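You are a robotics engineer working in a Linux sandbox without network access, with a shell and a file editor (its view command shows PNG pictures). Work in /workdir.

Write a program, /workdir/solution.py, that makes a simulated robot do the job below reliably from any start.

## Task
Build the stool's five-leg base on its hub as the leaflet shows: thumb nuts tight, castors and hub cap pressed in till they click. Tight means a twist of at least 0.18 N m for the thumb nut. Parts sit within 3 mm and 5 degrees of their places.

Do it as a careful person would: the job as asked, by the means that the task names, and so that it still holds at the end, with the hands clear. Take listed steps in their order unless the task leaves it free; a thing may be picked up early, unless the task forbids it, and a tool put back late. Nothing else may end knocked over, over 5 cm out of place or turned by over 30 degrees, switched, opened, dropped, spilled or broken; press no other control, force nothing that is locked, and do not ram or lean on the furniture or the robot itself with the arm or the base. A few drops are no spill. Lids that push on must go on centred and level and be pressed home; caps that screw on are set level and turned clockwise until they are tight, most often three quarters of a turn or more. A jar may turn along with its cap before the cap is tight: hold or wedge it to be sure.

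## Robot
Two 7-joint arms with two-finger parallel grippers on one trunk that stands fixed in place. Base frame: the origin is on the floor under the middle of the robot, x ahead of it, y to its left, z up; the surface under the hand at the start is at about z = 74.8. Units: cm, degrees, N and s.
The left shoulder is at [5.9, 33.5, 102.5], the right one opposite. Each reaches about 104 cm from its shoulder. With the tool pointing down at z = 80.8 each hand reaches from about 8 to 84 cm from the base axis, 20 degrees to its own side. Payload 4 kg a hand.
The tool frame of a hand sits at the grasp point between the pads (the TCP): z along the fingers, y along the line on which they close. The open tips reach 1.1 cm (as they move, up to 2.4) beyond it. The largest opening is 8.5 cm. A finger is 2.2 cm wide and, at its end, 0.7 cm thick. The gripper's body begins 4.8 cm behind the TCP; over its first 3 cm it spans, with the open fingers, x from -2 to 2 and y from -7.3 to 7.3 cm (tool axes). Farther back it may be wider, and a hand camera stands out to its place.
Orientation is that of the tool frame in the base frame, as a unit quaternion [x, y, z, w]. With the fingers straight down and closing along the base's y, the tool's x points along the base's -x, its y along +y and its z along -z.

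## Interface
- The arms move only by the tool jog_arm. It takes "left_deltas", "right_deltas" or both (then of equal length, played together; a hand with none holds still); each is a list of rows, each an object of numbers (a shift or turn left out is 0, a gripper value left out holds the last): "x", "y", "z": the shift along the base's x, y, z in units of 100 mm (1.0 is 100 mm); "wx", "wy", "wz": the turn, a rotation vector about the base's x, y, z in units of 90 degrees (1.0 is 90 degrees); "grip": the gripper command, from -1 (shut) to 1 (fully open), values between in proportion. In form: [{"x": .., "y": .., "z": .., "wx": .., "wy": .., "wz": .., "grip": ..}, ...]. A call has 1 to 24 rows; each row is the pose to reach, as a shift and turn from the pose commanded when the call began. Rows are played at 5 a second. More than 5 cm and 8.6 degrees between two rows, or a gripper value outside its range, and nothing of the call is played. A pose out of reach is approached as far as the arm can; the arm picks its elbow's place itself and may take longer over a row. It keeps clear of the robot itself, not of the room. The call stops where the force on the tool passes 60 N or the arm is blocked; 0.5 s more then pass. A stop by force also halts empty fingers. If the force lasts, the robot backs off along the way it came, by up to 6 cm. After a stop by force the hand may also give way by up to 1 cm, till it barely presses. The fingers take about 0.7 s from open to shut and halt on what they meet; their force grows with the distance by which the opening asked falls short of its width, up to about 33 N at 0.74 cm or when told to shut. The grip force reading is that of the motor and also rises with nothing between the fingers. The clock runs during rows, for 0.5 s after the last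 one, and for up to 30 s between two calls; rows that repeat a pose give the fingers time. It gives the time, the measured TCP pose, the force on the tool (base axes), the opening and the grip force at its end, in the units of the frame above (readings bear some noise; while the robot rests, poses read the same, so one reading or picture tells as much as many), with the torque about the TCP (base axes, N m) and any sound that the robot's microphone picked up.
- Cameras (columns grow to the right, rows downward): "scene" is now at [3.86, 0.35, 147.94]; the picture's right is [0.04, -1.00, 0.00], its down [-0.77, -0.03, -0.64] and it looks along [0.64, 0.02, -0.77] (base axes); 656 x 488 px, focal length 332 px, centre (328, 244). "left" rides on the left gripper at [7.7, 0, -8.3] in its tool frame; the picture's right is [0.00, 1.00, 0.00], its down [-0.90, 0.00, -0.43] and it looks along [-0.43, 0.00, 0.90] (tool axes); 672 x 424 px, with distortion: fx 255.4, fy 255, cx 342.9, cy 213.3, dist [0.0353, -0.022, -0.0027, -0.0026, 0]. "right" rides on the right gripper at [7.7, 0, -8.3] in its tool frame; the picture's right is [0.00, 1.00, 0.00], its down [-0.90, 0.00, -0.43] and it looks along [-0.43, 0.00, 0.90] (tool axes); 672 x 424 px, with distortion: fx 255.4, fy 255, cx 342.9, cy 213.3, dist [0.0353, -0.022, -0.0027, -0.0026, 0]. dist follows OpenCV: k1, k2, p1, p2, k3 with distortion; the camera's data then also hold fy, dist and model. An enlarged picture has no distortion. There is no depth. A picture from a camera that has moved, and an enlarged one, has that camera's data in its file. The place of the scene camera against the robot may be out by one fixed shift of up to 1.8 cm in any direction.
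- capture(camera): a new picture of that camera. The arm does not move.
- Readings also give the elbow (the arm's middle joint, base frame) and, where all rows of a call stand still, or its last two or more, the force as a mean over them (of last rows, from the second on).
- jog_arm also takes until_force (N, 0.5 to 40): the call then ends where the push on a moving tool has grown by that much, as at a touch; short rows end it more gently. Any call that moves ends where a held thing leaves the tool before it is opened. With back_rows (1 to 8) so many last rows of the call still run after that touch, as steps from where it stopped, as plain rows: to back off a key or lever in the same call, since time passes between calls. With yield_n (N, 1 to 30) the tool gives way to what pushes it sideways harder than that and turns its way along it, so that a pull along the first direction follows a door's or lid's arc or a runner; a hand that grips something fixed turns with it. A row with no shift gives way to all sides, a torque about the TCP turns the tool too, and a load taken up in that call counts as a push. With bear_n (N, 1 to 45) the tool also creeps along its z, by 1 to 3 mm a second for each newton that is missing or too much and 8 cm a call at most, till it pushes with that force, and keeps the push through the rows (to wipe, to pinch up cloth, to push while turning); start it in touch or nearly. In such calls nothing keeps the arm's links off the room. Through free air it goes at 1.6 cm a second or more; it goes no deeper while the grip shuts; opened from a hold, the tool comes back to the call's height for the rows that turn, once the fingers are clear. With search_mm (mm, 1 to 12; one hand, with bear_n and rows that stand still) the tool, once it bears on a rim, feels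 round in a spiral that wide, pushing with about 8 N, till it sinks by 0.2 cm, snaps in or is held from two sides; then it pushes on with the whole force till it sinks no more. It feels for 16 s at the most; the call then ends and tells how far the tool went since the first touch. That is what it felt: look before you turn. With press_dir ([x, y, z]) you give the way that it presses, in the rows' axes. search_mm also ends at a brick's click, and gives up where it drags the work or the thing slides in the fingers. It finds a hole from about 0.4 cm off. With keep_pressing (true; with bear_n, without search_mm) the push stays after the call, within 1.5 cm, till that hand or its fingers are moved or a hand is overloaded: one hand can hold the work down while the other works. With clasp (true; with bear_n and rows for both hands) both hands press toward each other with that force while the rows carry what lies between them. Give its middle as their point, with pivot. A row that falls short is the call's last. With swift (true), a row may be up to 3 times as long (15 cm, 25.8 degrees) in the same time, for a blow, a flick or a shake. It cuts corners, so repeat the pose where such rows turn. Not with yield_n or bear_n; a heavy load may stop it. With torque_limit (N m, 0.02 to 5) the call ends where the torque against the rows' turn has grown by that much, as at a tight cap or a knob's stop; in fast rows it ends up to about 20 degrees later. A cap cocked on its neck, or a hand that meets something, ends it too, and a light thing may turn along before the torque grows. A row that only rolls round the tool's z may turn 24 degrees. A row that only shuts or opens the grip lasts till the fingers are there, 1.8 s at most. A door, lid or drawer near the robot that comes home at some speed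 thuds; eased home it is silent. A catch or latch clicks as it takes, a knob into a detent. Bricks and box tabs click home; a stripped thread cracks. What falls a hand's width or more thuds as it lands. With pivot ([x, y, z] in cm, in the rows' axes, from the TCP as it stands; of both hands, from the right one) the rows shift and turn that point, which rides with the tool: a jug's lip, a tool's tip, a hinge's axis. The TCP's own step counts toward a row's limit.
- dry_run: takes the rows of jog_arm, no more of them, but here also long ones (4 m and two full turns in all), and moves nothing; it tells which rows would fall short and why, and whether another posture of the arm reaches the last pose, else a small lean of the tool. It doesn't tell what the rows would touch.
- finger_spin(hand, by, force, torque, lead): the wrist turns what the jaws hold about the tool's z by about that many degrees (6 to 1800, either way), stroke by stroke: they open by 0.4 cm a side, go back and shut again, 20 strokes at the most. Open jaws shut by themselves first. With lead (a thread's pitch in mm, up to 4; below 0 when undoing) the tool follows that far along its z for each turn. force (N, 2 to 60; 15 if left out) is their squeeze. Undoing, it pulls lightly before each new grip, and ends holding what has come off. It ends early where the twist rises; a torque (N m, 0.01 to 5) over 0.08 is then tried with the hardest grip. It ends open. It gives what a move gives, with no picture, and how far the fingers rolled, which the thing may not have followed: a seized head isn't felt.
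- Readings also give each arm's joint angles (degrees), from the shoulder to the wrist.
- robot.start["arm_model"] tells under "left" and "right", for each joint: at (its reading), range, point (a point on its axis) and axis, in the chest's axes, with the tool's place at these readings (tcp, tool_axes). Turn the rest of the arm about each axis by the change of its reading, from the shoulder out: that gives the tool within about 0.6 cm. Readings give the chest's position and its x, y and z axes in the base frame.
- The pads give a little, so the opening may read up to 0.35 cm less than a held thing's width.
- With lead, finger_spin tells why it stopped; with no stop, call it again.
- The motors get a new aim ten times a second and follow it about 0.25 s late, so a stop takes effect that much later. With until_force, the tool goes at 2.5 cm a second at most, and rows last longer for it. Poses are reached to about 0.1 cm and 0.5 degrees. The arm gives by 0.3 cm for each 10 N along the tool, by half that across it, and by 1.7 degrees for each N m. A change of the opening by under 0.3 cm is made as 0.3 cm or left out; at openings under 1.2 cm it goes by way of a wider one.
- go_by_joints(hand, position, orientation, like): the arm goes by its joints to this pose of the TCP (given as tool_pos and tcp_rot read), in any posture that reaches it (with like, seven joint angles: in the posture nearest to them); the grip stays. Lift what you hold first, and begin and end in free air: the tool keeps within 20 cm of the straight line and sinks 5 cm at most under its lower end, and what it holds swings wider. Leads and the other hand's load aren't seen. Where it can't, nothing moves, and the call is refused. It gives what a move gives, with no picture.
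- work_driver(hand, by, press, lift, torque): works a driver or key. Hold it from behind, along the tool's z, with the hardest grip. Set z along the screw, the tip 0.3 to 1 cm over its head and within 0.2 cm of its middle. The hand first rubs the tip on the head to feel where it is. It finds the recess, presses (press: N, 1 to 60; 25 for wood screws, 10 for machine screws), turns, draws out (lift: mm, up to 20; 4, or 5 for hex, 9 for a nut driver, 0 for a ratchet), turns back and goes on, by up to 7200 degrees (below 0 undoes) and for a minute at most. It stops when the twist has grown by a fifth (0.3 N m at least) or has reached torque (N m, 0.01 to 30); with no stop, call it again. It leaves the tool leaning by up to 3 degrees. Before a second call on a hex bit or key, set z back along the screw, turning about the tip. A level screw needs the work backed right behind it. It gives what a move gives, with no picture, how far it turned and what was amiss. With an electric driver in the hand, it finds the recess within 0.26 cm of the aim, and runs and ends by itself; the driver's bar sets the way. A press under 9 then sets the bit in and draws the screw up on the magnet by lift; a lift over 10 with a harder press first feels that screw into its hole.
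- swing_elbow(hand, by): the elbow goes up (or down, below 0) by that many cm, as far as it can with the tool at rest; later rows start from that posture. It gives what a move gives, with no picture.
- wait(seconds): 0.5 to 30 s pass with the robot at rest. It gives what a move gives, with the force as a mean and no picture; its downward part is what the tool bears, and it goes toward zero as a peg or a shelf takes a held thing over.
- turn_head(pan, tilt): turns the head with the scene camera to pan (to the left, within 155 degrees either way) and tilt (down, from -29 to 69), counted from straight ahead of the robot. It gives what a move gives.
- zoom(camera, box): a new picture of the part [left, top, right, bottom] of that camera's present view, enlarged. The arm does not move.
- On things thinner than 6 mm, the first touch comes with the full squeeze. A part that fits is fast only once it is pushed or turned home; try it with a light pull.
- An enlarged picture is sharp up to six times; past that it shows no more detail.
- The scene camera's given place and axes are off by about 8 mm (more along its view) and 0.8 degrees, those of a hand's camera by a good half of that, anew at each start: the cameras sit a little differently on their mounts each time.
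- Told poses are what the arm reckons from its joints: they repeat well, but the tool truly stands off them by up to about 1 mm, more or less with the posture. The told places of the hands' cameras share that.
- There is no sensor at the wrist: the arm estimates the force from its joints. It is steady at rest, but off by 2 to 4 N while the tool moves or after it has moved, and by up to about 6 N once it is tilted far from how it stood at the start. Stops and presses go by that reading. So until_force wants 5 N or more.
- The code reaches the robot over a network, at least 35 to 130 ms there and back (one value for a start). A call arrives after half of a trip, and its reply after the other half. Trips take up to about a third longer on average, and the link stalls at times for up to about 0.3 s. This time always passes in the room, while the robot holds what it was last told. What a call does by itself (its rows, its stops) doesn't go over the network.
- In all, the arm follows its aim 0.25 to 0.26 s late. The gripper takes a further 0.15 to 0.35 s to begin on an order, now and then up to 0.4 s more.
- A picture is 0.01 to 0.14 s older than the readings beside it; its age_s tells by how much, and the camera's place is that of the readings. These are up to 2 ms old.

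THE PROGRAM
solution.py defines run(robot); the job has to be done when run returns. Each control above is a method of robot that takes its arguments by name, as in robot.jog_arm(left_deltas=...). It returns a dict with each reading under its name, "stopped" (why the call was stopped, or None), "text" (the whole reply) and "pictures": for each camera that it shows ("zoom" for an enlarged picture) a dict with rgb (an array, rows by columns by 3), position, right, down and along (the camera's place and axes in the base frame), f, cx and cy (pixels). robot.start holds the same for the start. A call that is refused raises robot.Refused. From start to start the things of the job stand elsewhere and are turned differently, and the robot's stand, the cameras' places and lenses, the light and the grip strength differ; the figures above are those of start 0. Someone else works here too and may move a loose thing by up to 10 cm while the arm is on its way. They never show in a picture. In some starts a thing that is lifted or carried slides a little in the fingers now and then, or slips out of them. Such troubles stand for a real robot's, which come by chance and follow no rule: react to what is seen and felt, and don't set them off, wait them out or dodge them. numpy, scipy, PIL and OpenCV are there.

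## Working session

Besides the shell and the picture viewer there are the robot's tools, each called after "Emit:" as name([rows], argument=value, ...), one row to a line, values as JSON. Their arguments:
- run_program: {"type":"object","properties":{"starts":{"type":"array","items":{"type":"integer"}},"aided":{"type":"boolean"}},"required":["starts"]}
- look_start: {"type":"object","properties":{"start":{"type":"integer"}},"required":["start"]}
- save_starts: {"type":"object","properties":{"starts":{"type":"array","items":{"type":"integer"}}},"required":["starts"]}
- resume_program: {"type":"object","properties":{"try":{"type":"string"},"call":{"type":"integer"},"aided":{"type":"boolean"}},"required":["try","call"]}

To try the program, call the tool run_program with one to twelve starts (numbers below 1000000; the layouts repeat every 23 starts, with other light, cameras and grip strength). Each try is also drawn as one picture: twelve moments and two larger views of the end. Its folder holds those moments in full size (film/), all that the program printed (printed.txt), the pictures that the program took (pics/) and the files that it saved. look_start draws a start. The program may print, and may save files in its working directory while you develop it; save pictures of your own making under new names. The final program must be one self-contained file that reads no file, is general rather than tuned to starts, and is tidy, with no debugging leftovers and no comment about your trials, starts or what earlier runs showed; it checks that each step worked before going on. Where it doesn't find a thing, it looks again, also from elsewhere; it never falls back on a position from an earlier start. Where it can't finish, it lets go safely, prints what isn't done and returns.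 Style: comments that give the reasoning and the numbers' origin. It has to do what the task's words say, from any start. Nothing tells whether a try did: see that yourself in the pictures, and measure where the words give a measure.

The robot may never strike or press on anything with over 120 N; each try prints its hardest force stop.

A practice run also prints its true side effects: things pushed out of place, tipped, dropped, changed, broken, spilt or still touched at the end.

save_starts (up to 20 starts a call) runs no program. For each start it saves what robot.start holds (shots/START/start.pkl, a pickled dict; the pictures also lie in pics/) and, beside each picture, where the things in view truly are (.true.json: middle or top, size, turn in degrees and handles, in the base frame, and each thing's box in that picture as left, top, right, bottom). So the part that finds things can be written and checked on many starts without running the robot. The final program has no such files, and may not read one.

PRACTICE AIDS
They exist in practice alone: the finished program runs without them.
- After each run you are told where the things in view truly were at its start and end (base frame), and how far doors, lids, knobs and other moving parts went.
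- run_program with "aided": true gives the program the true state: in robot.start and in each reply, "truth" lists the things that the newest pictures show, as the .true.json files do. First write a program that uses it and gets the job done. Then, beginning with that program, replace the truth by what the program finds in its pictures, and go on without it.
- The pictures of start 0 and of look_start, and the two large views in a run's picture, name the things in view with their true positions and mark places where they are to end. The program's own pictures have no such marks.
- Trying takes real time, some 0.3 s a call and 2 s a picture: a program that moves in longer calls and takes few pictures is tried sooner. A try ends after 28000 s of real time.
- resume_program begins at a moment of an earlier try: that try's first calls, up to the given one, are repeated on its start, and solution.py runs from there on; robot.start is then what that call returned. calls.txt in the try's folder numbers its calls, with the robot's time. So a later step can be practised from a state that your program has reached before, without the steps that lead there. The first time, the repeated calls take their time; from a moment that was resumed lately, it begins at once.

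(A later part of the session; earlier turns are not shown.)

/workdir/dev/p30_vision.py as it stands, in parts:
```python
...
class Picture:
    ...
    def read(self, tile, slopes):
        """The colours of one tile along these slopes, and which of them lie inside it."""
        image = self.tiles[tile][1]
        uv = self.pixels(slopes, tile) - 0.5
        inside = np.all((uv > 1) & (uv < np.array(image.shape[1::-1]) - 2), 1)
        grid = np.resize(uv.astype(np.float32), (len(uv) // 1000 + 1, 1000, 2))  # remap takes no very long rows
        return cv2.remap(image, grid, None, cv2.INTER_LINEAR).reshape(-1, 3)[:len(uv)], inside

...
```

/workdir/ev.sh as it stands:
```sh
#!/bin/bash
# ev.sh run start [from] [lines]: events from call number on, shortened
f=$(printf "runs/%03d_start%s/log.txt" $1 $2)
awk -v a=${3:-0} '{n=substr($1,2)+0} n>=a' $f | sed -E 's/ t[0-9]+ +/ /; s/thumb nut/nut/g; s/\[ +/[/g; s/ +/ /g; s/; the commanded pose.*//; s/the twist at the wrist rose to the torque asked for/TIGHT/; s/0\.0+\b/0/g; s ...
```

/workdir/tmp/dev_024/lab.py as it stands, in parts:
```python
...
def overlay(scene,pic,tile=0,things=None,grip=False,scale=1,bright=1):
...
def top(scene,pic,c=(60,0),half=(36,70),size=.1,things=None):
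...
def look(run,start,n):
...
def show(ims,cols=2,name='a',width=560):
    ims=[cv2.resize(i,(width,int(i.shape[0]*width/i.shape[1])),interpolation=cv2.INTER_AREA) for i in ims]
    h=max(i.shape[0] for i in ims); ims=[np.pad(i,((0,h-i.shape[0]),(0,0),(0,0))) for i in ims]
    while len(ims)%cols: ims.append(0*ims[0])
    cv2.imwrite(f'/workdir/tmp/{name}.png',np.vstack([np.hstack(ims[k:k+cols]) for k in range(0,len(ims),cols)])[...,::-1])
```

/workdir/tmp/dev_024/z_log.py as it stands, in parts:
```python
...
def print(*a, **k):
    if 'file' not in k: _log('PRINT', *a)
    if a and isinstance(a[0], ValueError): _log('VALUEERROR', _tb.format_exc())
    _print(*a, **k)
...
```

View /workdir/runs/027_start131/film.png

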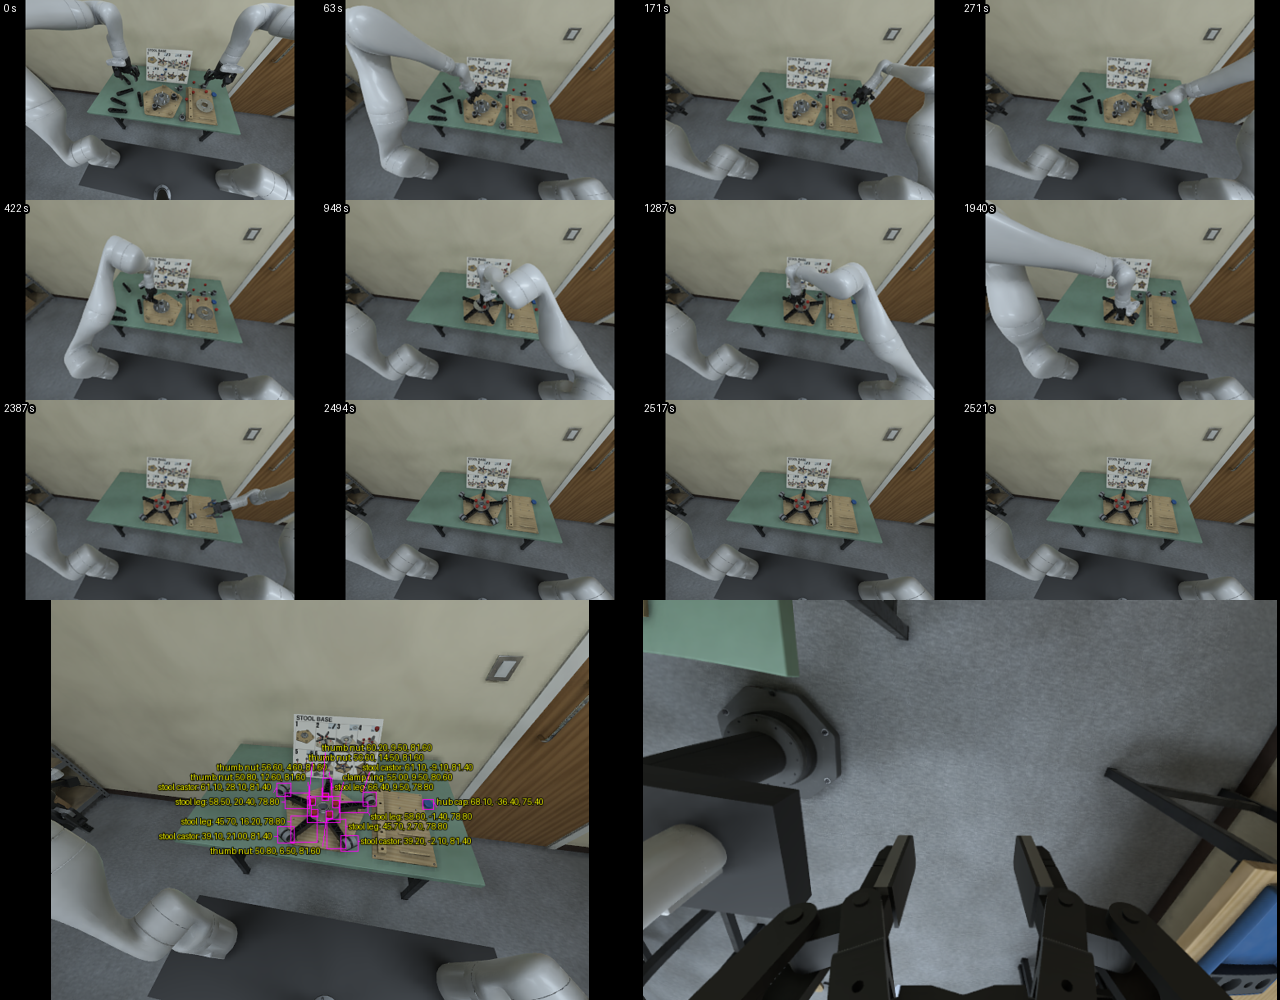

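```bash
cd /workdir; ./ev.sh 27 131 560 45 230; sed -n 572,592p runs/027_start131/calls.txt | cut -c1-300
```

```text
#560 sits True e0.87 [-0.03 -0.03 -0.03] 0.3 true[0.03 0.1 -0.1 ]/0
#560 sits True e0.67 [-0.04 -0.01 0.05] 0.7 true[0.05 0 -0.1 ]/0
#560 sits True e0.90 [-0.1 0.02 -0.06] 1.7 true[0.03 0.1 -0.1 ]/0
#560 sits True e0.83 [0.01 0 0.05] 0.3 true[0.16 0.08 -0.1 ]/0
#560 sits True e0.86 [-0.03 0 -0.12] 0.5 true[0.08 0.13 -0.1 ]/0
#560 sits True e0.83 [-0.08 0 -0.04] 0.7 true[0.09 0.13 -0.1 ]/0
#560 sits True e0.82 [-0.07 0.03 -0.03] 0.5 true[0.08 0.12 -0.1 ]/0
#560 sits True e0.89 [0 0.04 -0.09] 0.9 true[0.08 0.09 -0.1 ]/0
#560 sits True e0.86 [-0.04 0.04 -0.06] 0.2 true[0.07 0.14 -0.1 ]/0
#560 inspect left castor[47.4 -14.7 78.8]/0 e0.55 -> leg[39. -2. 83.] c0.2 w4.4+2.0 lean 0/0
#566 TRANSFER left castor[47.2 -14.7 78.7]/3 e0.76 -> leg[39. -2. 83.] c-1.3 w4.4+2.0 lean 3/0
#572 between True e0.78 [0.07 0.05 0.06] 0.4 true[0.29 0.13 -0.11]/3
#575 stopped stopped in row 8 (left hand): the held thing left the tool
#575 PRINT a part slipped out of the fingers
#576 heard thud, thud, thud
#576 look everywhere; missing []
#587 refresh 1s gone castor[47.2 -14.7 78.7]
#587 table 19 ['hub[56.4 9.4 77.9]/0 e0.28', 'kit[56.4 -23.4 75.7]/0 e0.44', 'leaflet[88.4 8.2 87.3]/0 e0.48', 'clamp ring[54.9 9.4 80.7]/0 e0.55']
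#688 inspect right castor[70.6 -13.6 78.7]/3 e0.80 -> leg[61. -9. 83.] c1.2 w4.4+2.0 lean 3/0
#698 TRANSFER right castor[70.6 -13.5 78.7]/3 e0.77 -> leg[61. -9. 83.] c-1.1 w4.4+2.0 lean 3/0
#704 between True e0.78 [-0.02 -0.03 0 ] 2.3 true[0.12 -0.07 -0.11]/3
#710 in hand [-0.08 0.02 -0.05 0.17 0.49 0.15] goal [0.12 -0.04 0 ] true[-0.06 0.26 -0.14]/0
#713 lower True [-0.03 0.03 0.17 -0.22 0.17 -0.42] F [-0.5, -0.4, 6.4]
#714 heard snap
#719 sits True e0.87 [0 0.04 0.08] 0.4 true[0 0.27 -0.15]/0
#719 inspect right castor[77.2 -27.6 76.4]/78 e0.87 -> kit[55. -15. 80.] c2.7 w4.8+2.0 lean 34/45
#720 short row 11, 12 (row 11: joint 7 at its end (1 is at the shoulder); short by 0.7 cm and 43.0 degrees; another posture of the arm reaches the last pose)
#721 inspect right castor[77.2 -27.6 76.4]/78 e0.87 -> kit[55. -16. 80.] c2.7 w4.8+2.0 lean 34/45
#727 TRANSFER right castor[77.1 -27.5 76.4]/79 e0.75 -> kit[55. -16. 80.] c1.2 w4.8+2.0 lean 35/45
#734 between True e0.88 [-0.01 -0.08 0.21] 1.2 true[-0.03 0.15 0.03]/79
#740 in hand [0.17 -0.03 -0.22 -0.6 -0.68 2.41] goal [0.09 0.02 0.01] true[0.06 0.17 -0.14]/2
#743 lower True [-0.01 0.02 0.02 -0.17 0.15 0.22] F [1.5, -2.6, 2.6]
#747 inspect right castor[55. -15.9 78.7]/3 e0.74 -> leg[39. -2. 83.] c0.2 w4.4+2.0 lean 3/0
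#753 TRANSFER right castor[55. -15.9 78.7]/3 e0.73 -> leg[39. -2. 83.] c-1.3 w4.4+2.0 lean 3/0
#759 between True e0.78 [0.03 0 0.08] 0.2 true[0.12 0.19 -0.11]/3
#764 in hand [0.02 0.08 -0.02 -0.08 0.34 0.48] goal [0.1 -0.11 0 ] true[0.08 0.11 -0.25]/1
#767 lower True [-0.04 0.01 0.21 -0.14 0.05 0.02] F [1.0, -1.2, 4.1]
#770 heard snap
#775 sits True e0.57 [0.02 0.04 0.13] 0.6 true[0.13 0.15 -0.15]/0
#775 inspect right castor[79.6 -37.2 76.3]/90 e0.85 -> kit[55. -16. 80.] c3.5 w4.8+2.0 lean 45/45
#781 TRANSFER right castor[79.6 -37.1 76.3]/90 e0.81 -> kit[55. -16. 80.] c2.0 w4.8+2.0 lean 45/45
#787 between True e0.90 [0 -0.05 0.12] 0.8 true[-0.11 0.18 -0.06]/90
#793 in hand [0.03 -0.01 -0.25 -1.42 -2.06 3.77] goal [0.02 0.08 0.01] true[0.07 0.2 -0.2 ]/3
#796 lower True [-0.02 0.09 0.07 0.48 0.13 -0.48] F [1.3, -4.2, 9.3]
#800 inspect right castor[55. -15.9 78.7]/3 e0.75 -> leg[39. 21. 83.] c0.4 w4.4+2.0 lean 3/0
572 1823.0 s zoom
573 1825.0 s jog_arm
574 1826.6 s jog_arm
575 1828.7 s jog_arm
576 1829.5 s jog_arm
577 1833.2 s jog_arm
578 1837.0 s jog_arm
579 1840.6 s jog_arm
580 1841.4 s swing_elbow
581 1841.5 s capture
582 1841.6 s zoom
583 1841.7 s zoom
584 1841.8 s zoom
585 1841.8 s zoom
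586 1841.9 s zoom
587 1842.0 s zoom
588 1846.6 s jog_arm
589 1850.0 s jog_arm
590 1850.0 s capture
591 1850.1 s zoom
592 1855.9 s jog_arm
```

```bash
cd /workdir; cat dev/p50_robot.py
```

```text
# ----------------------------------------------------------------------------------------------
# The arms
# ----------------------------------------------------------------------------------------------

# From the task's text: the left shoulder, the hand camera in the tool frame, and the arm's give in cm per N.
SHOULDER = np.array([5.9, 33.5, 102.5])
HAND_CAMERA, HAND_CAMERA_WAY = np.array([7.7, 0, -8.3]), np.array([-0.43, 0, 0.9])
GIVE = 0.03
UPPER_ARM, FOREARM, HAND = 42.1, 31.4, 31.0  # from the arm's model; the hand runs from the wrist to the TCP
# Beside the table and out of the head's view of it; the joint angles follow from the arm's model, with the elbow up.
PARKING, PARKED_JOINTS = np.array([30, 73, 99, 0, 0, 0, -10.0]), [-59, 24, 0, 87, 0, 69, 69]
HOVER = 8.0  # this far back along the fingers, the hand camera has the grasp point in the middle of its picture
CLEARANCE = 2.0  # a part is carried so far over everything, since it may slide down in the fingers by 1.5 cm
CATCHING, UNCATCHING = ("snap", "click"), ("pop",)  # the sounds of a push fit

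Posture = collections.namedtuple("Posture", "stretch bend twist roll azimuth room reach slant")


class Setback(Exception):
    """A step went otherwise than planned."""


def tool_pose(coordinates):
    """The tool's pose from seven numbers: position, lean from upright (a rotation vector), the camera's heading."""
    coordinates = np.asarray(coordinates, float)
    return nudge(coordinates[..., :6]) @ turn(EZ, coordinates[..., 6]) @ turn(EX, 180)


def tool_coordinates(T):
    """The inverse of tool_pose."""
    lean = swing(-EZ, T[:3, 2])
    return np.array([*T[:3, 3], *step_of(lean)[3:], heading((inverse(lean) @ T)[:3, 0])])


def lean_of(T):
    return angle_between(T[..., :3, 2], -EZ)


def in_steps(corners, length, degrees=7.5):
    """Tool poses along straight lines through these coordinates, the first left out, at most so far apart.

    The robot allows 5 cm and 8.6 degrees between two rows.
    """
    steps = []
    for a, b in zip(corners, corners[1:]):
        turning = np.linalg.norm((b - a)[3:6]) + abs((b - a)[6])
        count = int(max(np.linalg.norm((b - a)[:3]) / length, turning / degrees)) + 1
        steps.extend(np.linspace(a, b, count + 1)[1:])
    return tool_pose(steps)


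def as_rows(start, poses):
    """Tool poses as the robot wants them: from the start, in units of 10 cm and 90 degrees."""
    shifts = (poses[:, :3, 3] - start[:3, 3]) / 10
    turns = step_of(poses @ inverse(start))[:, 3:] / 90
    return [dict(zip(("x", "y", "z", "wx", "wy", "wz"), map(float, row))) for row in np.hstack([shifts, turns])]


@functools.lru_cache(None)
def gripper_points(closed, opened):
    """Points on the fingers, as they stand at both openings, and points on the rest of the hand."""
    def thinned(pieces, spacing):
        shape = Shape(pieces, spacing)
        # The pads' corners come first, so that they are among those kept.
        points = np.vstack([*pieces[0][0], *pieces[1][0], shape.corners, shape.edge_points])
        return points[np.unique(np.round(points / spacing), axis=0, return_index=True)[1]]

    fingers = np.vstack([thinned(finger_pieces(opening), 0.7) for opening in {closed, opened}])
    return fingers, thinned(body_pieces(), 2.0)


def headroom(heights, T, closed, opened, margin):
    """How far the gripper stays above the map at tool poses T, with the margin to the sides."""
    fingers, body = gripper_points(round(closed, 1), round(opened, 1))
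    # The body's mesh is rough, so it gets more room.
    return -np.maximum(heights.rise(carried(T, fingers), margin).max(-1),
                       heights.rise(carried(T, body), 1.0).max(-1) + 0.6)


def headroom_from_hover(heights, T, closed, opened, margin):
    """The same for the whole way between hovering and T."""
    return np.min([headroom(heights, T @ shift(z=-back), closed, opened, margin) for back in (0, HOVER / 2, HOVER)], 0)


class Link:
    """Passes calls to the robot and keeps its newest readings."""

    def __init__(self, robot):
        self.robot, self.readings = robot, robot.start
        self.sounds = set()  # those that were heard and haven't been asked about yet

    def call(self, control, **arguments):
        try:
            reply = getattr(self.robot, control)(**arguments)
        except self.robot.Refused as refusal:
            raise Setback(f"{control} was refused: {refusal}") from refusal
        if "left_tool_pos" in reply:
            self.readings = reply
        self.sounds.update(sound for sound in CATCHING + UNCATCHING if sound in str(reply.get("heard", "")))
        return reply

    def has_heard(self, sounds):
        """Whether one of these sounds was heard since the last time that they were asked about."""
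        heard = self.sounds.intersection(sounds)
        self.sounds -= heard
        return bool(heard)

    def picture(self, camera, boxes, **known):
        """A whole picture, and enlarged parts of it. boxes(picture) gives their corners in pixels."""
        picture = Picture(camera, self.call("capture", camera=camera.name)["pictures"][camera.name], **known)
        size = np.array(picture.tiles[0][1].shape[1::-1], float)
        for low, high in boxes(picture):
            # A zoom keeps the picture's proportions, and shows no more detail beyond six times.
            half = size / 2 * np.clip(np.max((high - low) / size), 1 / 6, 0.9)
            middle = np.clip((low + high) / 2, half, size - half)
            reply = self.call("zoom", camera=camera.name, box=[*map(float, middle - half), *map(float, middle + half)])
            picture.add(reply["pictures"]["zoom"])
        return picture


class Arm:
    def __init__(self, link, name, bearing):
        self.link, self.name, self.camera = link, name, Camera(name)
        self.side = 1 if name == "left" else -1
        self.shoulder = SHOULDER * (1, self.side, 1)
        self.gripping = False
        self.hold = np.eye(4)  # the tool's pose in the frame of the part that it holds
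        self.offset = np.zeros(3)  # makes the told places of the two arms agree
        # If the work lies to this arm's side, it parks that much farther round.
        farther = max(0, self.side * bearing)
        self.parking = (pose(self.shoulder) @ turn(EZ, self.side * farther) @ pose(-self.shoulder)
                        @ tool_pose(PARKING * (1, self.side, 1, 1, 1, 1, self.side)))
        self.parked_joints = [PARKED_JOINTS[0] - farther, *PARKED_JOINTS[1:]]

    def reading(self, what):
        return self.link.readings[f"{self.name}_{what}"]

    @property
    def tool(self):
        return pose(self.reading("tool_pos") + self.offset, Rotation.from_quat(self.reading("tcp_rot")).as_matrix())

    @property
    def opening(self):
        return self.reading("grip_width")

    @property
    def holds_something(self):
        return self.gripping and self.opening > 0.9  # the thinnest thing that is gripped is a nut's sleeve, 1.36 cm

    def posture(self, T):
        """How the arm would stand for these tool poses, with its elbow up and, as it likes it, a little outward.

        Bend, twist and roll are the angles of the wrist's joints; the stretch runs from the shoulder to the wrist.
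        """
        x, z = T[..., :3, 0], T[..., :3, 2]
        line = T[..., :3, 3] - HAND * z - self.shoulder
        stretch, along = np.linalg.norm(line, axis=-1, keepdims=True), unit(line)
        up = unit(EZ - along * along[..., 2:])
        foot = (UPPER_ARM ** 2 - FOREARM ** 2 + stretch ** 2) / (2 * stretch)
        aside = unit(up + 0.15 * self.side * np.cross(up, along))
        elbow = foot * along + np.sqrt(np.maximum(UPPER_ARM ** 2 - foot ** 2, 1)) * aside
        forearm = line - elbow
        hinge = unit(np.cross(forearm, z))
        roll = np.degrees(np.arctan2(np.sum(x * hinge, -1), np.sum(x * np.cross(z, hinge), -1)))
        twist = angle_between(hinge, np.cross(elbow, forearm))
        # The wrist's room is its distance from the line between the shoulders.
        wrist = line + self.shoulder
        room = np.hypot(wrist[..., 0] - SHOULDER[0], np.maximum(np.abs(wrist[..., 1]) - SHOULDER[1], 0))
        # The upper arm's slant is counted from upright, toward the wrist.
        level = line * (1, 1, 0)
        slant = 90 - angle_between(elbow, level)
        return Posture(stretch[..., 0], angle_between(forearm, z), twist, roll, heading(line), room, level, slant)

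    def strain(self, T):
        """A cost that grows toward the ends of the joints' ranges, and is infinite beyond them."""
        p = self.posture(T)
        # Each entry: a value, where it begins to be awkward, and where it ends. The hard ends keep a little
        # inside the arm's model: elbow 2 to 145 degrees, wrist bend 117, last joint 175. With the upper arm
        # upright the first and third joints are in line, and wind up against each other.
        ranges = [(p.stretch, 66, 72.3), (-p.stretch, -33, -25.3), (p.bend, 95, 112), (p.twist, 60, 140),
                  (np.abs(p.roll), 110, 150), (-p.room, -17, -9), (-p.slant, -18, -4)]
        shares = np.array([np.maximum(0, (value - easy) / (end - easy)) for value, easy, end in ranges])
        return np.where(shares.max(0) > 1, np.inf, (shares ** 2).sum(0) + np.maximum(0, 25 - p.bend) / 25)

    def route(self, start, target, heights, load=np.zeros((0, 3)), roll=None):
        """The corners of a way that lifts the gripper and its load just enough to clear everything."""
        a, b = tool_coordinates(start), tool_coordinates(target)
        # The last joint can't pass its stop, so the hand may have to turn the long way round.
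        now, then = self.posture(start), self.posture(target)
        expected = then.roll - (now.roll if roll is None else roll) + wrapped(then.azimuth - now.azimuth)
        b[6] = a[6] + expected + wrapped(b[6] - a[6] - expected)
        count = int(max(np.linalg.norm((b - a)[:3]) / 2.5, np.linalg.norm((b - a)[3:]) / 7)) + 1
        line = np.linspace(a, b, count + 1)
        if count > 1:
            # The wrist goes round the shoulder, not over it; 42 cm out the upper arm slants by about 20 degrees.
            reach = self.posture(tool_pose(line)).reach
            radius = np.linalg.norm(reach, axis=1)
            least = np.linspace(*np.minimum(radius[[0, -1]], 42), count + 1)
            line[:, :3] += unit(reach) * np.maximum(0, least - radius)[:, None]
            points = carried(tool_pose(line), np.vstack([*gripper_points(4.0, 8.5), load]))
            rise = heights.rise(points, 1.6)
            # The wall is no thing to go over. Any loose thing that isn't on the map is under 6 cm high.
            rise = np.maximum(np.where(rise < 50, rise, 0) + CLEARANCE, heights.table_height + 6 - points[..., 2])
            need = ndimage.maximum_filter1d(line[:, 2] + rise.max(1), 3)
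            # The way rises once and sinks once.
            arch = np.minimum(np.maximum.accumulate(need), np.maximum.accumulate(need[::-1])[::-1])
            line[:, 2] = np.maximum(line[:, 2], arch)
        corners = np.vstack([a, line, b])
        return corners[np.append(True, np.abs(np.diff(corners, axis=0)).max(1) > 0)]

    @property
    def roll(self):
        """The last joint's angle, counted as in a posture."""
        return -self.side * self.reading("joint angles")[6]

    def jog(self, rows, **options):
        reply = self.link.call("jog_arm", **{f"{self.name}_deltas": rows}, **options)
        if "left the tool" in (reply["stopped"] or ""):
            self.gripping = False
            raise Setback("a part slipped out of the fingers")
        return reply

    def play(self, poses, **options):
        """Moves through the poses, and tells whether that went to the end."""
        start = self.tool
        # 23 rows turn by less than half a turn, so that their rotation vectors don't jump.
        for part in np.array_split(poses, (len(poses) + 22) // 23):
            if self.jog(as_rows(start, part), **options)["stopped"]:
                return False
            start = part[-1]
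        return True

    def is_at(self, target, length, degrees):
        return bool(are_near(self.tool, target, length, degrees))

    def move(self, target, step=1.5, **options):
        """Goes straight to a pose nearby, and tells whether it got there."""
        a, b = tool_coordinates(self.tool), tool_coordinates(target)
        b[6] = a[6] + wrapped(b[6] - a[6])
        return self.play(in_steps([a, b], step, 5), **options) and self.is_at(target, 0.5, 3)

    def feel_to(self, target, force=8):
        """The same, but gently, stopping at anything that is in the way."""
        # The force reading wanders while the arm moves, so one stop doesn't prove an obstacle.
        return self.move(target, 0.35, until_force=force) or self.move(target, 0.2, until_force=7)

    def feel_exactly_to(self, target):
        """A second move takes out what the first one has left over."""
        return self.feel_to(target) and (self.is_at(target, 0.025, 0.2) or self.move(target))

    def travel(self, target, heights, load=np.zeros((0, 3))):
        """Goes to a pose over everything on the map. The load is a held part's points in the tool frame."""
        corners = self.route(self.tool, target, heights, load, self.roll)
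        if len(corners) > 1 and not (self.play(in_steps(corners, 3.0)) and self.is_at(target, 0.7, 3)):
            raise Setback(f"the {self.name} arm fell short of a pose")

    def can_follow(self, targets, heights):
        """Asks the robot whether it would reach these poses one after the other."""
        corners = [tool_coordinates(self.tool)]
        for k, target in enumerate(targets):
            route = self.route(targets[k - 1] if k else self.tool, target, heights, roll=None if k else self.roll)
            route[:, 6] += 360 * np.round((corners[-1][6] - route[0, 6]) / 360)
            # A dry run takes long rows, but few: six to a route show which way the hand turns.
            corners.extend(route[np.unique(np.linspace(0, len(route) - 1, 7).round().astype(int))[1:]])
        rows = as_rows(self.tool, tool_pose(corners[1:]))
        return not any("short" in key for key in self.link.call("dry_run", **{f"{self.name}_deltas": rows}))

    def push(self, force, **options):
        """Presses down, and then takes the push off again. A search times itself; a plain push lasts 1.4 s."""
        self.jog([{}] * (1 if options else 7), bear_n=force, press_dir=[0, 0, -1], **options)
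        self.jog([{"z": GIVE * float(np.clip(self.reading("force")[2], 0, force)) / 10}])

    def grip(self, opening):
        """Sets the fingers' opening; 0 is the hardest grip."""
        self.gripping = opening == 0
        self.jog([{"grip": float(min(opening / 4.25 - 1, 1))}])

    def look(self, scene, point, radius):
        """A picture from where the hand is, with what lies within the radius of the point enlarged."""
        def boxes(picture):
            middle = picture.pixels(picture.slopes(point))
            half = picture.tiles[0][0]["f"] * radius / np.linalg.norm(point - picture.eye)
            return [(middle - half, middle + half)]

        gripper = gripper_shape(round(self.opening, 1)), self.tool
        picture = self.link.picture(self.camera, boxes, offset=self.offset, gripper=gripper)
        picture.set_balance(scene)
        return picture

    def viewpoints(self, point, distance, heights):
        """Tool poses in reach and in free air from which the camera looks at the point, with their strains."""
        ways = turn(EZ, np.arange(0.0, 360, 45))[:, :3, 0]
        leans = np.vstack([np.zeros(3), 20 * ways, 35 * ways])
        poses = tool_pose([[*point, *lean, yaw] for lean in leans for yaw in range(0, 360, 30)])
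        poses = poses @ pose(-HAND_CAMERA - distance * HAND_CAMERA_WAY)
        strain = self.strain(poses) + lean_of(poses) / 40
        good = np.isfinite(strain) & (headroom(heights, poses, 8.5, 8.5, 1.6) > 3)
        return poses[good], strain[good]

    @property
    def is_wound_up(self):
        """Whether the shoulder has flipped over or the elbow is far aside, which the planner doesn't count on."""
        first, second, third = self.reading("joint angles")[:3]
        return abs(first) > 125 or second < 0 or abs(third) > 90

    def raise_elbow(self, tolerance):
        """The elbow drifts aside as the arm works, which uses up the last joint's range."""
        if abs(wrapped(self.roll - self.posture(self.tool).roll)) > tolerance:
            self.link.call("swing_elbow", hand=self.name, by=15)

    def park(self, heights):
        """Takes the hand out of the way, and leaves the arm in the posture that the planner counts on."""
        if self.is_at(self.parking, 1, 5) and not self.is_wound_up:
            return
        try:
            self.travel(self.parking, heights)
        except Setback:
            self.move(shift(z=max(0, heights.table_height + 30 - self.tool[2, 3])) @ self.tool)
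        if self.is_wound_up or not self.is_at(self.parking, 1, 5):
            self.link.call("go_by_joints", hand=self.name, like=self.parked_joints,
                           position=(self.parking[:3, 3] - self.offset).tolist(),
                           orientation=Rotation.from_matrix(self.parking[:3, :3]).as_quat().tolist())
        else:
            self.raise_elbow(8)
```

```bash
cd /workdir; ls runs/027_start131 | head; cat dev/z_log.py | head -120; grep -l "slipped" runs/0{21,22,23,24,26,27}_*/printed.txt | wc -l; cat runs/0{21,22,23,24,26,27}_*/printed.txt | grep -c slipped; ls -d runs/0{21,22,23,24,26,27}_* | wc -l
```

```text
calls.log
calls.txt
film
film.png
log.txt
look0012.pkl
look0017.pkl
look0021.pkl
look0024.pkl
look0027.pkl


# ======================= development logging (not part of the solution) =======================
import pickle as _pk, time as _tm, traceback as _tb, sys as _sys
np.set_printoptions(precision=2, suppress=True, linewidth=200)
_LOG = open('log.txt', 'w', buffering=1); _CALLS = open('calls.log', 'w', buffering=1)
_D = dict(n=0, job=None, truth=None, t0=_tm.time(), clock=0)
def _log(*a): print('#%d t%.0f' % (_D['n'], _D['clock']), *a, file=_LOG)
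_print = print
def print(*a, **k):
    if 'file' not in k: _log('PRINT', *a)
    if a and isinstance(a[0], ValueError): _log('VALUEERROR', _tb.format_exc())
    _print(*a, **k)
def _wrap(cls, name, before=None, after=None):
    f = getattr(cls, name)
    def g(self, *a, **k):
        c = before(self, *a, **k) if before else None
        r = f(self, *a, **k)
        if after: after(self, r, c, *a, **k)
        return r
    setattr(cls, name, g)
def _after_call(self, r, c, control, **k):
    _D['n'] += 1; _D['clock'] = r.get('clock', _D['clock'])
    if r.get('truth'): _D['truth'] = r['truth']
    h = k.get('hand') or next((x[:-7] for x in k if x.endswith('_deltas')), None)
    opt = {a: b for a, b in k.items() if not a.endswith('_deltas') and a not in ('hand', 'box')}
    rows = k.get(str(h) + '_deltas')
    s = '%d t%.0f %s %s %s %s' % (_D['n'], _D['clock'], control, h or '', len(rows) if rows else '', opt or '')
    if rows and 'grip' in rows[0]: s += ' grip %.1f' % ((rows[0]['grip'] + 1) * 4.25)
    if h and h + '_tool_pos' in r: s += ' p%s F%s T%s w%s q%s' % (r[h + '_tool_pos'], r[h + '_force'], r[h + '_torque'], r[h + '_grip_width'], np.round(r[h + '_joint angles']).astype(int).tolist())
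    ex = {a: b for a, b in r.items() if not a.startswith(('left_', 'right_', 'chest', 'head', 'stopped')) and 'allow' not in a and a not in ('text', 'pictures', 'clock', 'truth')}
    print(s, r.get('stopped') or '', ex or '', file=_CALLS)
    if r.get('heard'): _log('   heard', r['heard'])
    if any('short' in a for a in r): _log('   short', [b for a, b in r.items() if 'short' in a][0][-170:])
    if r.get('stopped') and 'until_force' not in k and control != 'finger_spin': _log('   stopped', r['stopped'][:150], {a: b for a, b in ex.items() if 'went' in a})
    if control == 'finger_spin': _log('   spin', r.get('fingers rolled'), r.get('stopped'))
_wrap(Link, 'call', after=_after_call)
def _state():
    j = _D['job']
    return dict(things=[(t.kind.name, t.pose.copy(), t.fixed, t.trust) for t in j.scene.things], table=j.scene.table, h=j.scene.table_height, bearing=j.scene.bearing)
def _after_pic(self, p, c, camera, boxes, **known):
    tiles = [dict(s, rgb=cv2.imencode('.png', s['rgb'])[1]) for s, _ in p.tiles]
    arm = next((a for a in _D['job'].arms if a.name == camera.name), None)
    p.tag = _D['n']
    _pk.dump(dict(_state(), tiles=tiles, cam=camera.name, mount=camera.mount, offset=known.get('offset', np.zeros(3)).copy(), tool=arm and arm.tool, opening=arm and arm.opening, hold=arm and arm.hold, truth=_D['truth']), open('look%04d.pkl' % _D['n'], 'wb'))
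_wrap(Link, 'picture', after=_after_pic)
def _desc(t): return '%s%s/%.0f e%.2f' % (t.kind.name, t.centre.round(1), angle_between(t.pose[:3, 2], EZ), t.trust)
def _mv(m): return '%s %s -> %s%s c%.1f w%.1f+%.1f lean %.0f/%.0f' % (m.arm.name, _desc(m.thing), m.spot.base.kind.name if m.spot.base else 'free', m.spot.pose[:3, 3].round(0), m.cost, m.width, m.spare, lean_of(m.pick), lean_of(m.spot.pose @ m.hold))
_wrap(Job, '__init__', after=lambda s, r, c, robot: _D.update(job=s))
_wrap(Job, 'inspect', before=lambda s, m: _log('inspect', _mv(m)))
_wrap(Job, 'transfer', before=lambda s, m: _log('TRANSFER', _mv(m)))
_wrap(Job, 'look_everywhere', before=lambda s: _log('look everywhere; missing', [k.name for k in s.scene.missing(PARTS)]))
_wrap(Job, 'take', after=lambda s, r, c, m: None if r and abs(m.arm.opening - m.width) < .2 else _log('   take', r, m.arm.opening))
_wrap(Job, 'calibrate', after=lambda s, r, c, arm, first: _log('calibrated', arm.name, step_of(arm.camera.mount), arm.offset, step_of(s.scene.all(STAND)[0].pose)))
_wrap(Job, 'read_table', after=lambda s, r, c, p: _log('table', len(s.scene.things), [_desc(t) for t in s.scene.things if t.edges < .4 or t.kind in FIXTURES]))
def _tr(kind, T):
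    names = {LEG: 'stool leg', RING: 'clamp ring', NUT: 'thumb nut', CASTOR: 'stool castor', CAP: 'hub cap'}
    c = carried(T, {LEG: (6.25, 0, 1.2), CASTOR: (0, 0, -1.4), NUT: (0, 0, 1.2), RING: (0, 0, .6), CAP: (0, 0, .9)}[kind])
    L = [t for t in _D['truth'] or [] if t['name'] == names[kind]]
    if not L: return ''
    t = min(L, key=lambda t: np.linalg.norm(c - t['centre']))
    return 'true%s/%s' % ((np.array(t['centre']) - c).round(2), t['tilt'])
def _after_sight(s, r, hold, arm, thing, spot):
    _log('   in hand', step_of(inverse(arm.hold) @ hold), 'goal', (r - spot.pose)[:3, 3], _tr(thing.kind, thing.pose))
_wrap(Job, 'sight_in', before=lambda s, arm, thing, spot: arm.hold, after=_after_sight)
_wrap(Job, 'lower', after=lambda s, r, c, arm, kind, goal, spot: _log('   lower', r, step_of(inverse(goal) @ arm.tool @ inverse(arm.hold)), 'F', arm.reading('force')))
_wrap(Planner, 'refuge', after=lambda s, r, c, m: _log('   refuge', r and r.pose[:3, 3], r and r.pose[2, :3], r and lean_of(r.pose @ m.arm.hold)))
def _after_sits(s, r, c, p, thing, goal, length, degrees):
    T = fit(s.scene, [p], thing, goal, leeway((0.2, 0.2, 0.3), 3), (0.6, 0.4, 0.25, 0.15, 0.1))
    _log('   sits' if degrees < 12 else '   between', r, 'e%.2f' % np.divide(*edge_evidence(s.scene, p, thing, T)), carried(T - goal, thing.kind.shape.middle), '%.1f' % turned_apart(thing.kind, T, goal), _tr(thing.kind, goal))
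    if r and degrees < 12: _D['idle'] = 0
_wrap(Job, 'lift', after=lambda s, r, c, arm, h: r or _log('   lift stuck', arm.reading('force')))
_wrap(Job, 'sits_at', after=_after_sits)
_wrap(Scene, 'cross_check', after=lambda s, r, c, pics, t: _log('   cross', len(pics), _desc(s.things[-1]), s.things[-1].pose[2, :3], _tr(t.kind, s.things[-1].pose)))
_wrap(Job, 'review', before=lambda s: _log('review'))
_wrap(Job, 'study', before=lambda s, arm, t: _log('   study', _desc(t)))
class _Abort(Exception): pass
def _before_step(s):
    _D['idle'] = _D.get('idle', -20) + 1
    if _D["idle"] > 45: raise _Abort()
_wrap(Job, 'step', before=_before_step)
def _before_refresh(s, p, c, r): return [(t.kind, t.pose.copy(), t.centre) for t in s.loose()], _tm.process_time()
def _after_refresh(s, r, c, p, centre, radius):
    old, t0 = c; out = []
    for t in s.loose():
        d = [np.linalg.norm(t.centre - x) for k, T, x in old if k is t.kind]
        if (not d or min(d) > .6) and len(old) > 0: out.append('new ' + _desc(t))
    for k, T, x in old:
        if not any(np.linalg.norm(t.centre - x) < .6 for t in s.loose(k)): out.append('gone %s%s' % (k.name, x.round(1)))
    if out or _tm.process_time() - t0 > 8: _log('   refresh %.0fs' % (_tm.process_time() - t0), '; '.join(out))
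_wrap(Scene, 'refresh', before=_before_refresh, after=_after_refresh)
_run = run
def run(robot):
    try: _run(robot)
    except _Abort: _log('ABORT')
    except BaseException:
        _log('CRASH', _tb.format_exc()); raise
    finally: _log('end real %.0f s, %d MB' % (_tm.time() - _D['t0'], __import__('resource').getrusage(0).ru_maxrss / 1024))
26
49
57
```

```bash
cd /workdir; cat dev/lab.py; cat tmp/audit.py; ls runs/027_start131/pics | sed -n 1,3p; ls runs/027_start131/pics | awk -F_ '$1>=565 && $1<=600' | tr '\n' ' '
```

```text
import sys,glob,pickle,time,json
sys.path.insert(0,'/workdir')
from mont import mont
for f in sorted(glob.glob('/workdir/dev/p[0-9][0-9]_*.py')): exec(compile(open(f).read(),f,'exec'))
np.set_printoptions(precision=2,suppress=True,linewidth=170)
def load(run,start='*'):
    S=pickle.load(open(sorted(glob.glob(f'/workdir/runs/{run:03d}_start{start}'))[0]+'/shots.pkl','rb'))
    return {s['tag']:s for s in S}
def overlay(scene,pic,tile=0,things=None,grip=False,scale=1,bright=1):
    im=np.clip(pic.tiles[tile][1]*pic.balance*bright,0,255).astype(np.uint8)
    im=cv2.resize(im,None,fx=scale,fy=scale,interpolation=cv2.INTER_CUBIC)
    B=[(t.kind.shape,t.pose) for t in (scene.things if things is None else things)]+([pic.gripper] if grip and pic.gripper else [])
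    for sh,T in B:
        if sh is (pic.gripper or [0])[0]: P=sh.edge_points[sh.cast(carried(inverse(T),pic.eye),sh.edge_points-carried(inverse(T),pic.eye))[0]>.99]
        else: P=sh.outline(carried(inverse(T),pic.eye),2000)[0]
        for u in (pic.pixels(pic.slopes(carried(T,P)),tile)*scale-.5): cv2.circle(im,(int(u[0]*16),int(u[1]*16)),8,(255,0,255),-1,cv2.LINE_AA,4)
    return im
def top(scene,pic,c=(60,0),half=(36,70),size=.1,things=None):
    x,y=np.meshgrid(np.arange(half[0],-half[0],-size)+c[0],np.arange(half[1],-half[1],-size)+c[1],indexing='ij')
    z=scene.table_height+1.5
    im=np.clip(pic.colours(np.stack([x,y,0*x+z],-1))[0],0,255).astype(np.uint8)
    def px(P):
        P=pic.eye+(P-pic.eye)*((z-pic.eye[2])/(P[:,2:]-pic.eye[2])); return np.c_[(half[1]+c[1]-P[:,1])/size,(half[0]+c[0]-P[:,0])/size]
    for t in (scene.things if things is None else things):
        sh=t.kind.shape
        for u in px(carried(t.pose,sh.outline(carried(inverse(t.pose),pic.eye),2000)[0])): cv2.circle(im,(int(u[0]*16),int(u[1]*16)),6,(255,0,255),-1,cv2.LINE_AA,4)
    cv2.polylines(im,[px(np.c_[scene.table,[scene.table_height]*4]).astype(np.int32)],True,(255,255,0))
    return im
def head(s):
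    S=load(10 if s in(3,8,9) else 11,s); pic=Picture(Camera('scene'),S['full'])
    for t in S:
        if t[0]=='t' and t!='truth': pic.add(S[t])
    tr=S['truth']['truth']
    while isinstance(tr,dict): tr=tr.get('things') or tr.get('scene')
    return S,pic,tr

def tpose(t):
    return np.array(t['centre'])
NAMES={'stool leg':LEG,'clamp ring':RING,'thumb nut':NUT,'stool castor':CASTOR,'hub cap':CAP}
def tcentre(th):
    return carried(th.pose,{LEG:(6.25,0,1.2),CASTOR:(0,0,-1.4),NUT:(0,0,1.2),RING:(0,0,.6),CAP:(0,0,.9)}[th.kind])
def survey0(s):
    S,pic,tr=head(s); sc=Scene(0)
    pic.set_balance(sc); sc.find_table(pic); pic.set_balance(sc)
    sc.search(pic,FIXTURES,(60,0),75); pic.set_balance(sc)
    sc.refresh(pic,np.array([60.,0,75]),65)
    return S,pic,tr,sc
def compare(sc,tr,tol=.6,ttol=8,align=True):
    pairs=[]; out=[]
    for t in tr:
        k=NAMES.get(t['name']); L=sc.all(k)
        if not L: out.append('MISSING '+t['name']); continue
        th=min(L,key=lambda th:np.linalg.norm(tcentre(th)-t['centre'])); pairs.append((t,th,tcentre(th)-t['centre']))
    D=np.array([p[2] for p in pairs]); A=np.array([[1,*p[0]['centre'][:2]] for p in pairs])
    if align:
        w=(np.linalg.norm(D-np.median(D,0),axis=1)<1.5)*1.
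        for _ in range(4):
            R=D-A@np.linalg.lstsq(A*w[:,None],D*w[:,None],rcond=None)[0]; w=1/(1+(np.linalg.norm(R,axis=1)/.3)**2)
        D=R
    for (t,th,_),d in zip(pairs,D):
        tilt=angle_between(th.pose[:3,2],EZ); dy=wrapped(heading(th.pose[:3,0])-t['yaw']) if th.kind is LEG else 0
        if np.linalg.norm(d)>tol or abs(tilt-t['tilt'])>ttol or abs(dy)>4: out.append('%s@%s d%s tilt %.0f/%d dy %.0f c%.1f e%.2f'%(th.kind.name,t['centre'],d.round(1),tilt,t['tilt'],dy,th.colour,th.edges))
    return out

KINDS={k.name:k for k in FIXTURES+PARTS}
def look(run,start,n):
    fs=sorted(glob.glob(f'/workdir/runs/{run:03d}_start{start}/look*.pkl')); f=min(fs,key=lambda f:abs(int(f[-8:-4])-n))
    d=pickle.load(open(f,'rb')); sc=Scene(d.get('bearing',-36 if int(start)%23==17 else 0)); sc.table,sc.table_height=d['table'],d['h']
    for name,T,fixed,e in d['things']:
        t=Thing(KINDS[name],T); t.fixed=fixed; t.edges=t.trust=e; sc.things.append(t)
    sc.ground=Heights(sc,[t for t in sc.things if t.fixed])
    tiles=[dict(s,rgb=cv2.imdecode(s['rgb'],1)) for s in d['tiles']]
    cam=Camera(d['cam']); cam.mount=d['mount']
    pic=Picture(cam,tiles[0],d['offset'],(gripper_shape(round(d['opening'],1)),d['tool']) if d['tool'] is not None else None)
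    for s in tiles[1:]: pic.add(s)
    pic.set_balance(sc)
    if d['tool'] is None: pic.set_balance(sc)
    return sc,pic,d
def desc(t): return 'None' if t is None else '%s%s/%.0f s%.1f c%.2f e%.2f'%(t.kind.name,t.centre.round(1),angle_between(t.pose[:3,2],EZ),t.score,t.colour,t.edges)
def near(sc,kind,p): return min(sc.all(kind),key=lambda t:np.linalg.norm(t.centre[:len(p)]-p))
def show(ims,cols=2,name='a',width=560):
    ims=[cv2.resize(i,(width,int(i.shape[0]*width/i.shape[1])),interpolation=cv2.INTER_AREA) for i in ims]
    h=max(i.shape[0] for i in ims); ims=[np.pad(i,((0,h-i.shape[0]),(0,0),(0,0))) for i in ims]
    while len(ims)%cols: ims.append(0*ims[0])
    cv2.imwrite(f'/workdir/tmp/{name}.png',np.vstack([np.hstack(ims[k:k+cols]) for k in range(0,len(ims),cols)])[...,::-1])
# audit.py runs: things missing from the map for several looks, and things that moved although not held
import sys,glob,pickle,numpy as np,re
C={'leg':(6.25,0,1.2),'castor':(0,0,-1.4),'thumb nut':(0,0,1.2),'clamp ring':(0,0,.6)}
N={'stool leg':'leg','stool castor':'castor','thumb nut':'thumb nut','clamp ring':'clamp ring'}
for run in sys.argv[1:]:
  for D in sorted(glob.glob('/workdir/runs/%03d_start*'%int(run))):
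    log=open(D+'/log.txt').read()
    tr=[int(m) for m in re.findall(r'^#(\d+) t\d+ TRANSFER',log,re.M)]
    if not tr: continue
    miss={}; out=[]; prev=None
    for f in sorted(glob.glob(D+'/look*.pkl')):
        n=int(f[-8:-4])
        if n<tr[0]-8: continue
        d=pickle.load(open(f,'rb')); T=[t for t in d['truth'] or [] if t['name'] in N]
        M=[(a,(b@np.array([*C[a],1]))[:3],fx,e) for a,b,fx,e in d['things'] if a in C]
        now={}
        for t in T:
            c=np.array(t['centre']); L=[np.linalg.norm(m[1]-c) for m in M if m[0]==N[t['name']]]
            if min(L,default=99)>2.0:
                key=(N[t['name']],*c.round(0)); now[key]=miss.get(key,[])+[n]
        for k,v in miss.items():
            if k not in now and len(v)>=3 and any(v[0]<x<v[-1] for x in tr): out.append('unmapped %s %s #%d-%d'%(k[0],np.array(k[1:]).astype(int),v[0],v[-1]))
        miss=now
        if prev is not None and len(prev)==len(T):
            mv=[(a,b) for a,b in zip(prev,T) if a['name']==b['name'] and (np.linalg.norm(np.array(a['centre'])-b['centre'])>0.35)]
            tool=d['tool'][:3,3] if d['tool'] is not None else None
            for a,b in mv:
                held=any(p is not None and np.linalg.norm(p-np.array(x['centre']))<(9 if 'leg' in a['name'] else 6) and o<6.2 for p,o,x in((tool,d['opening'] or 9,b),(ptool,pop or 9,a)))
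                if not held: out.append('moved %s %s->%s #%d'%(N[a['name']],a['centre'],b['centre'],n))
        prev=T; ptool=d['tool'][:3,3] if d['tool'] is not None else None; pop=d['opening']
    print(D.split('/')[-1],*out,sep='\n    ')
000_left.json
000_left.png
000_right.json
567_right.json 567_right.png 568_zoom.json 568_zoom.png 573_right.json 573_right.png 574_zoom.json 574_zoom.png 580_right.json 580_right.png 581_zoom.json 581_zoom.png 589_left.json 589_left.png 590_zoom.json 590_zoom.png 595_left.json 595_left.png 596_zoom.json 596_zoom.png 600_left.json 600_left.png 
```

```bash
cd /workdir; sed -n 566,578p runs/027_start131/calls.log | cut -c1-330; python - <<'E'
exec(open('dev/lab.py').read())
sc,pic,d=look(27,131,587)
print(sc.table, sc.hub)
sc2,pic2,d2=look(27,131,572)
show([top(sc,pic), overlay(sc2,pic2,0)],cols=1,width=900)
E
```

```text
566 t1816 zoom   {'camera': 'left'}  {'2.93 times; it has an f, cx and cy of its own': ''}
567 t1816 dry_run left 11   {'every row is in reach': ''}
568 t1817 jog_arm left 1  p[46.97, -14.56, 88.67] F[1.4, 1.3, 0.5] T[-0.19, 0.14, -0.23] w6.35 q[49, 50, -2, 59, 3, 69, -36]  
569 t1822 jog_arm left 22 {'until_force': 8} p[47.3, -14.64, 81.13] F[-0.1, 1.5, 0.9] T[-0.15, -0.02, -0.17] w6.35 q[49, 55, -2, 63, 3, 60, -36]  
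570 t1823 jog_arm left 1  p[47.34, -14.73, 81.12] F[1.2, 0.5, -1.3] T[0.03, 0.2, -0.26] w6.35 q[49, 54, -2, 64, 3, 59, -37]  
571 t1823 capture   {'camera': 'left'}  {'taken': ''}
572 t1823 zoom   {'camera': 'left'}  {'2.36 times; it has an f, cx and cy of its own': ''}
573 t1825 jog_arm left 1  grip 0.0 p[47.33, -14.68, 81.08] F[1.1, 0.6, -1.0] T[-0.03, 0.19, -0.17] w4.45 q[49, 54, -2, 64, 3, 59, -37]  
574 t1827 jog_arm left 5 {'until_force': 11} p[47.33, -14.69, 82.59] F[0.3, 1.6, -1.4] T[-0.14, 0.19, -0.16] w4.45 q[49, 53, -2, 63, 3, 61, -37]  
575 t1829 jog_arm left 11  p[41.67, -5.9, 86.94] F[1.5, 0.5, -0.9] T[-0.03, 0.18, -0.37] w0.93 q[52, 38, 6, 86, -4, 55, -65] stopped in row 8 (left hand): the held thing left the tool; the commanded pose is now the measured one 
576 t1830 jog_arm left 1  p[41.6, -5.87, 88.06] F[0.1, 0.6, -1.4] T[0.02, 0.04, -0.22] w0.0 q[52, 38, 6, 85, -4, 57, -65]  {'heard': 'thud, thud, thud'}
577 t1833 jog_arm left 16  p[47.5, 25.41, 92.62] F[-0.4, 0.0, 0.1] T[0.02, 0.0, -0.24] w0.0 q[16, 22, 8, 103, -4, 54, -18]  
578 t1837 jog_arm left 16  p[42.46, 54.62, 95.13] F[1.1, 0.7, -0.4] T[-0.06, 0.25, -0.17] w0.0 q[-22, 21, 13, 99, -6, 60, 30]  
[[ 32.79 -51.22]
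 [103.98 -51.45]
 [104.38  69.49]
 [ 33.19  69.72]] [54.92  9.42 77.7 ]
```

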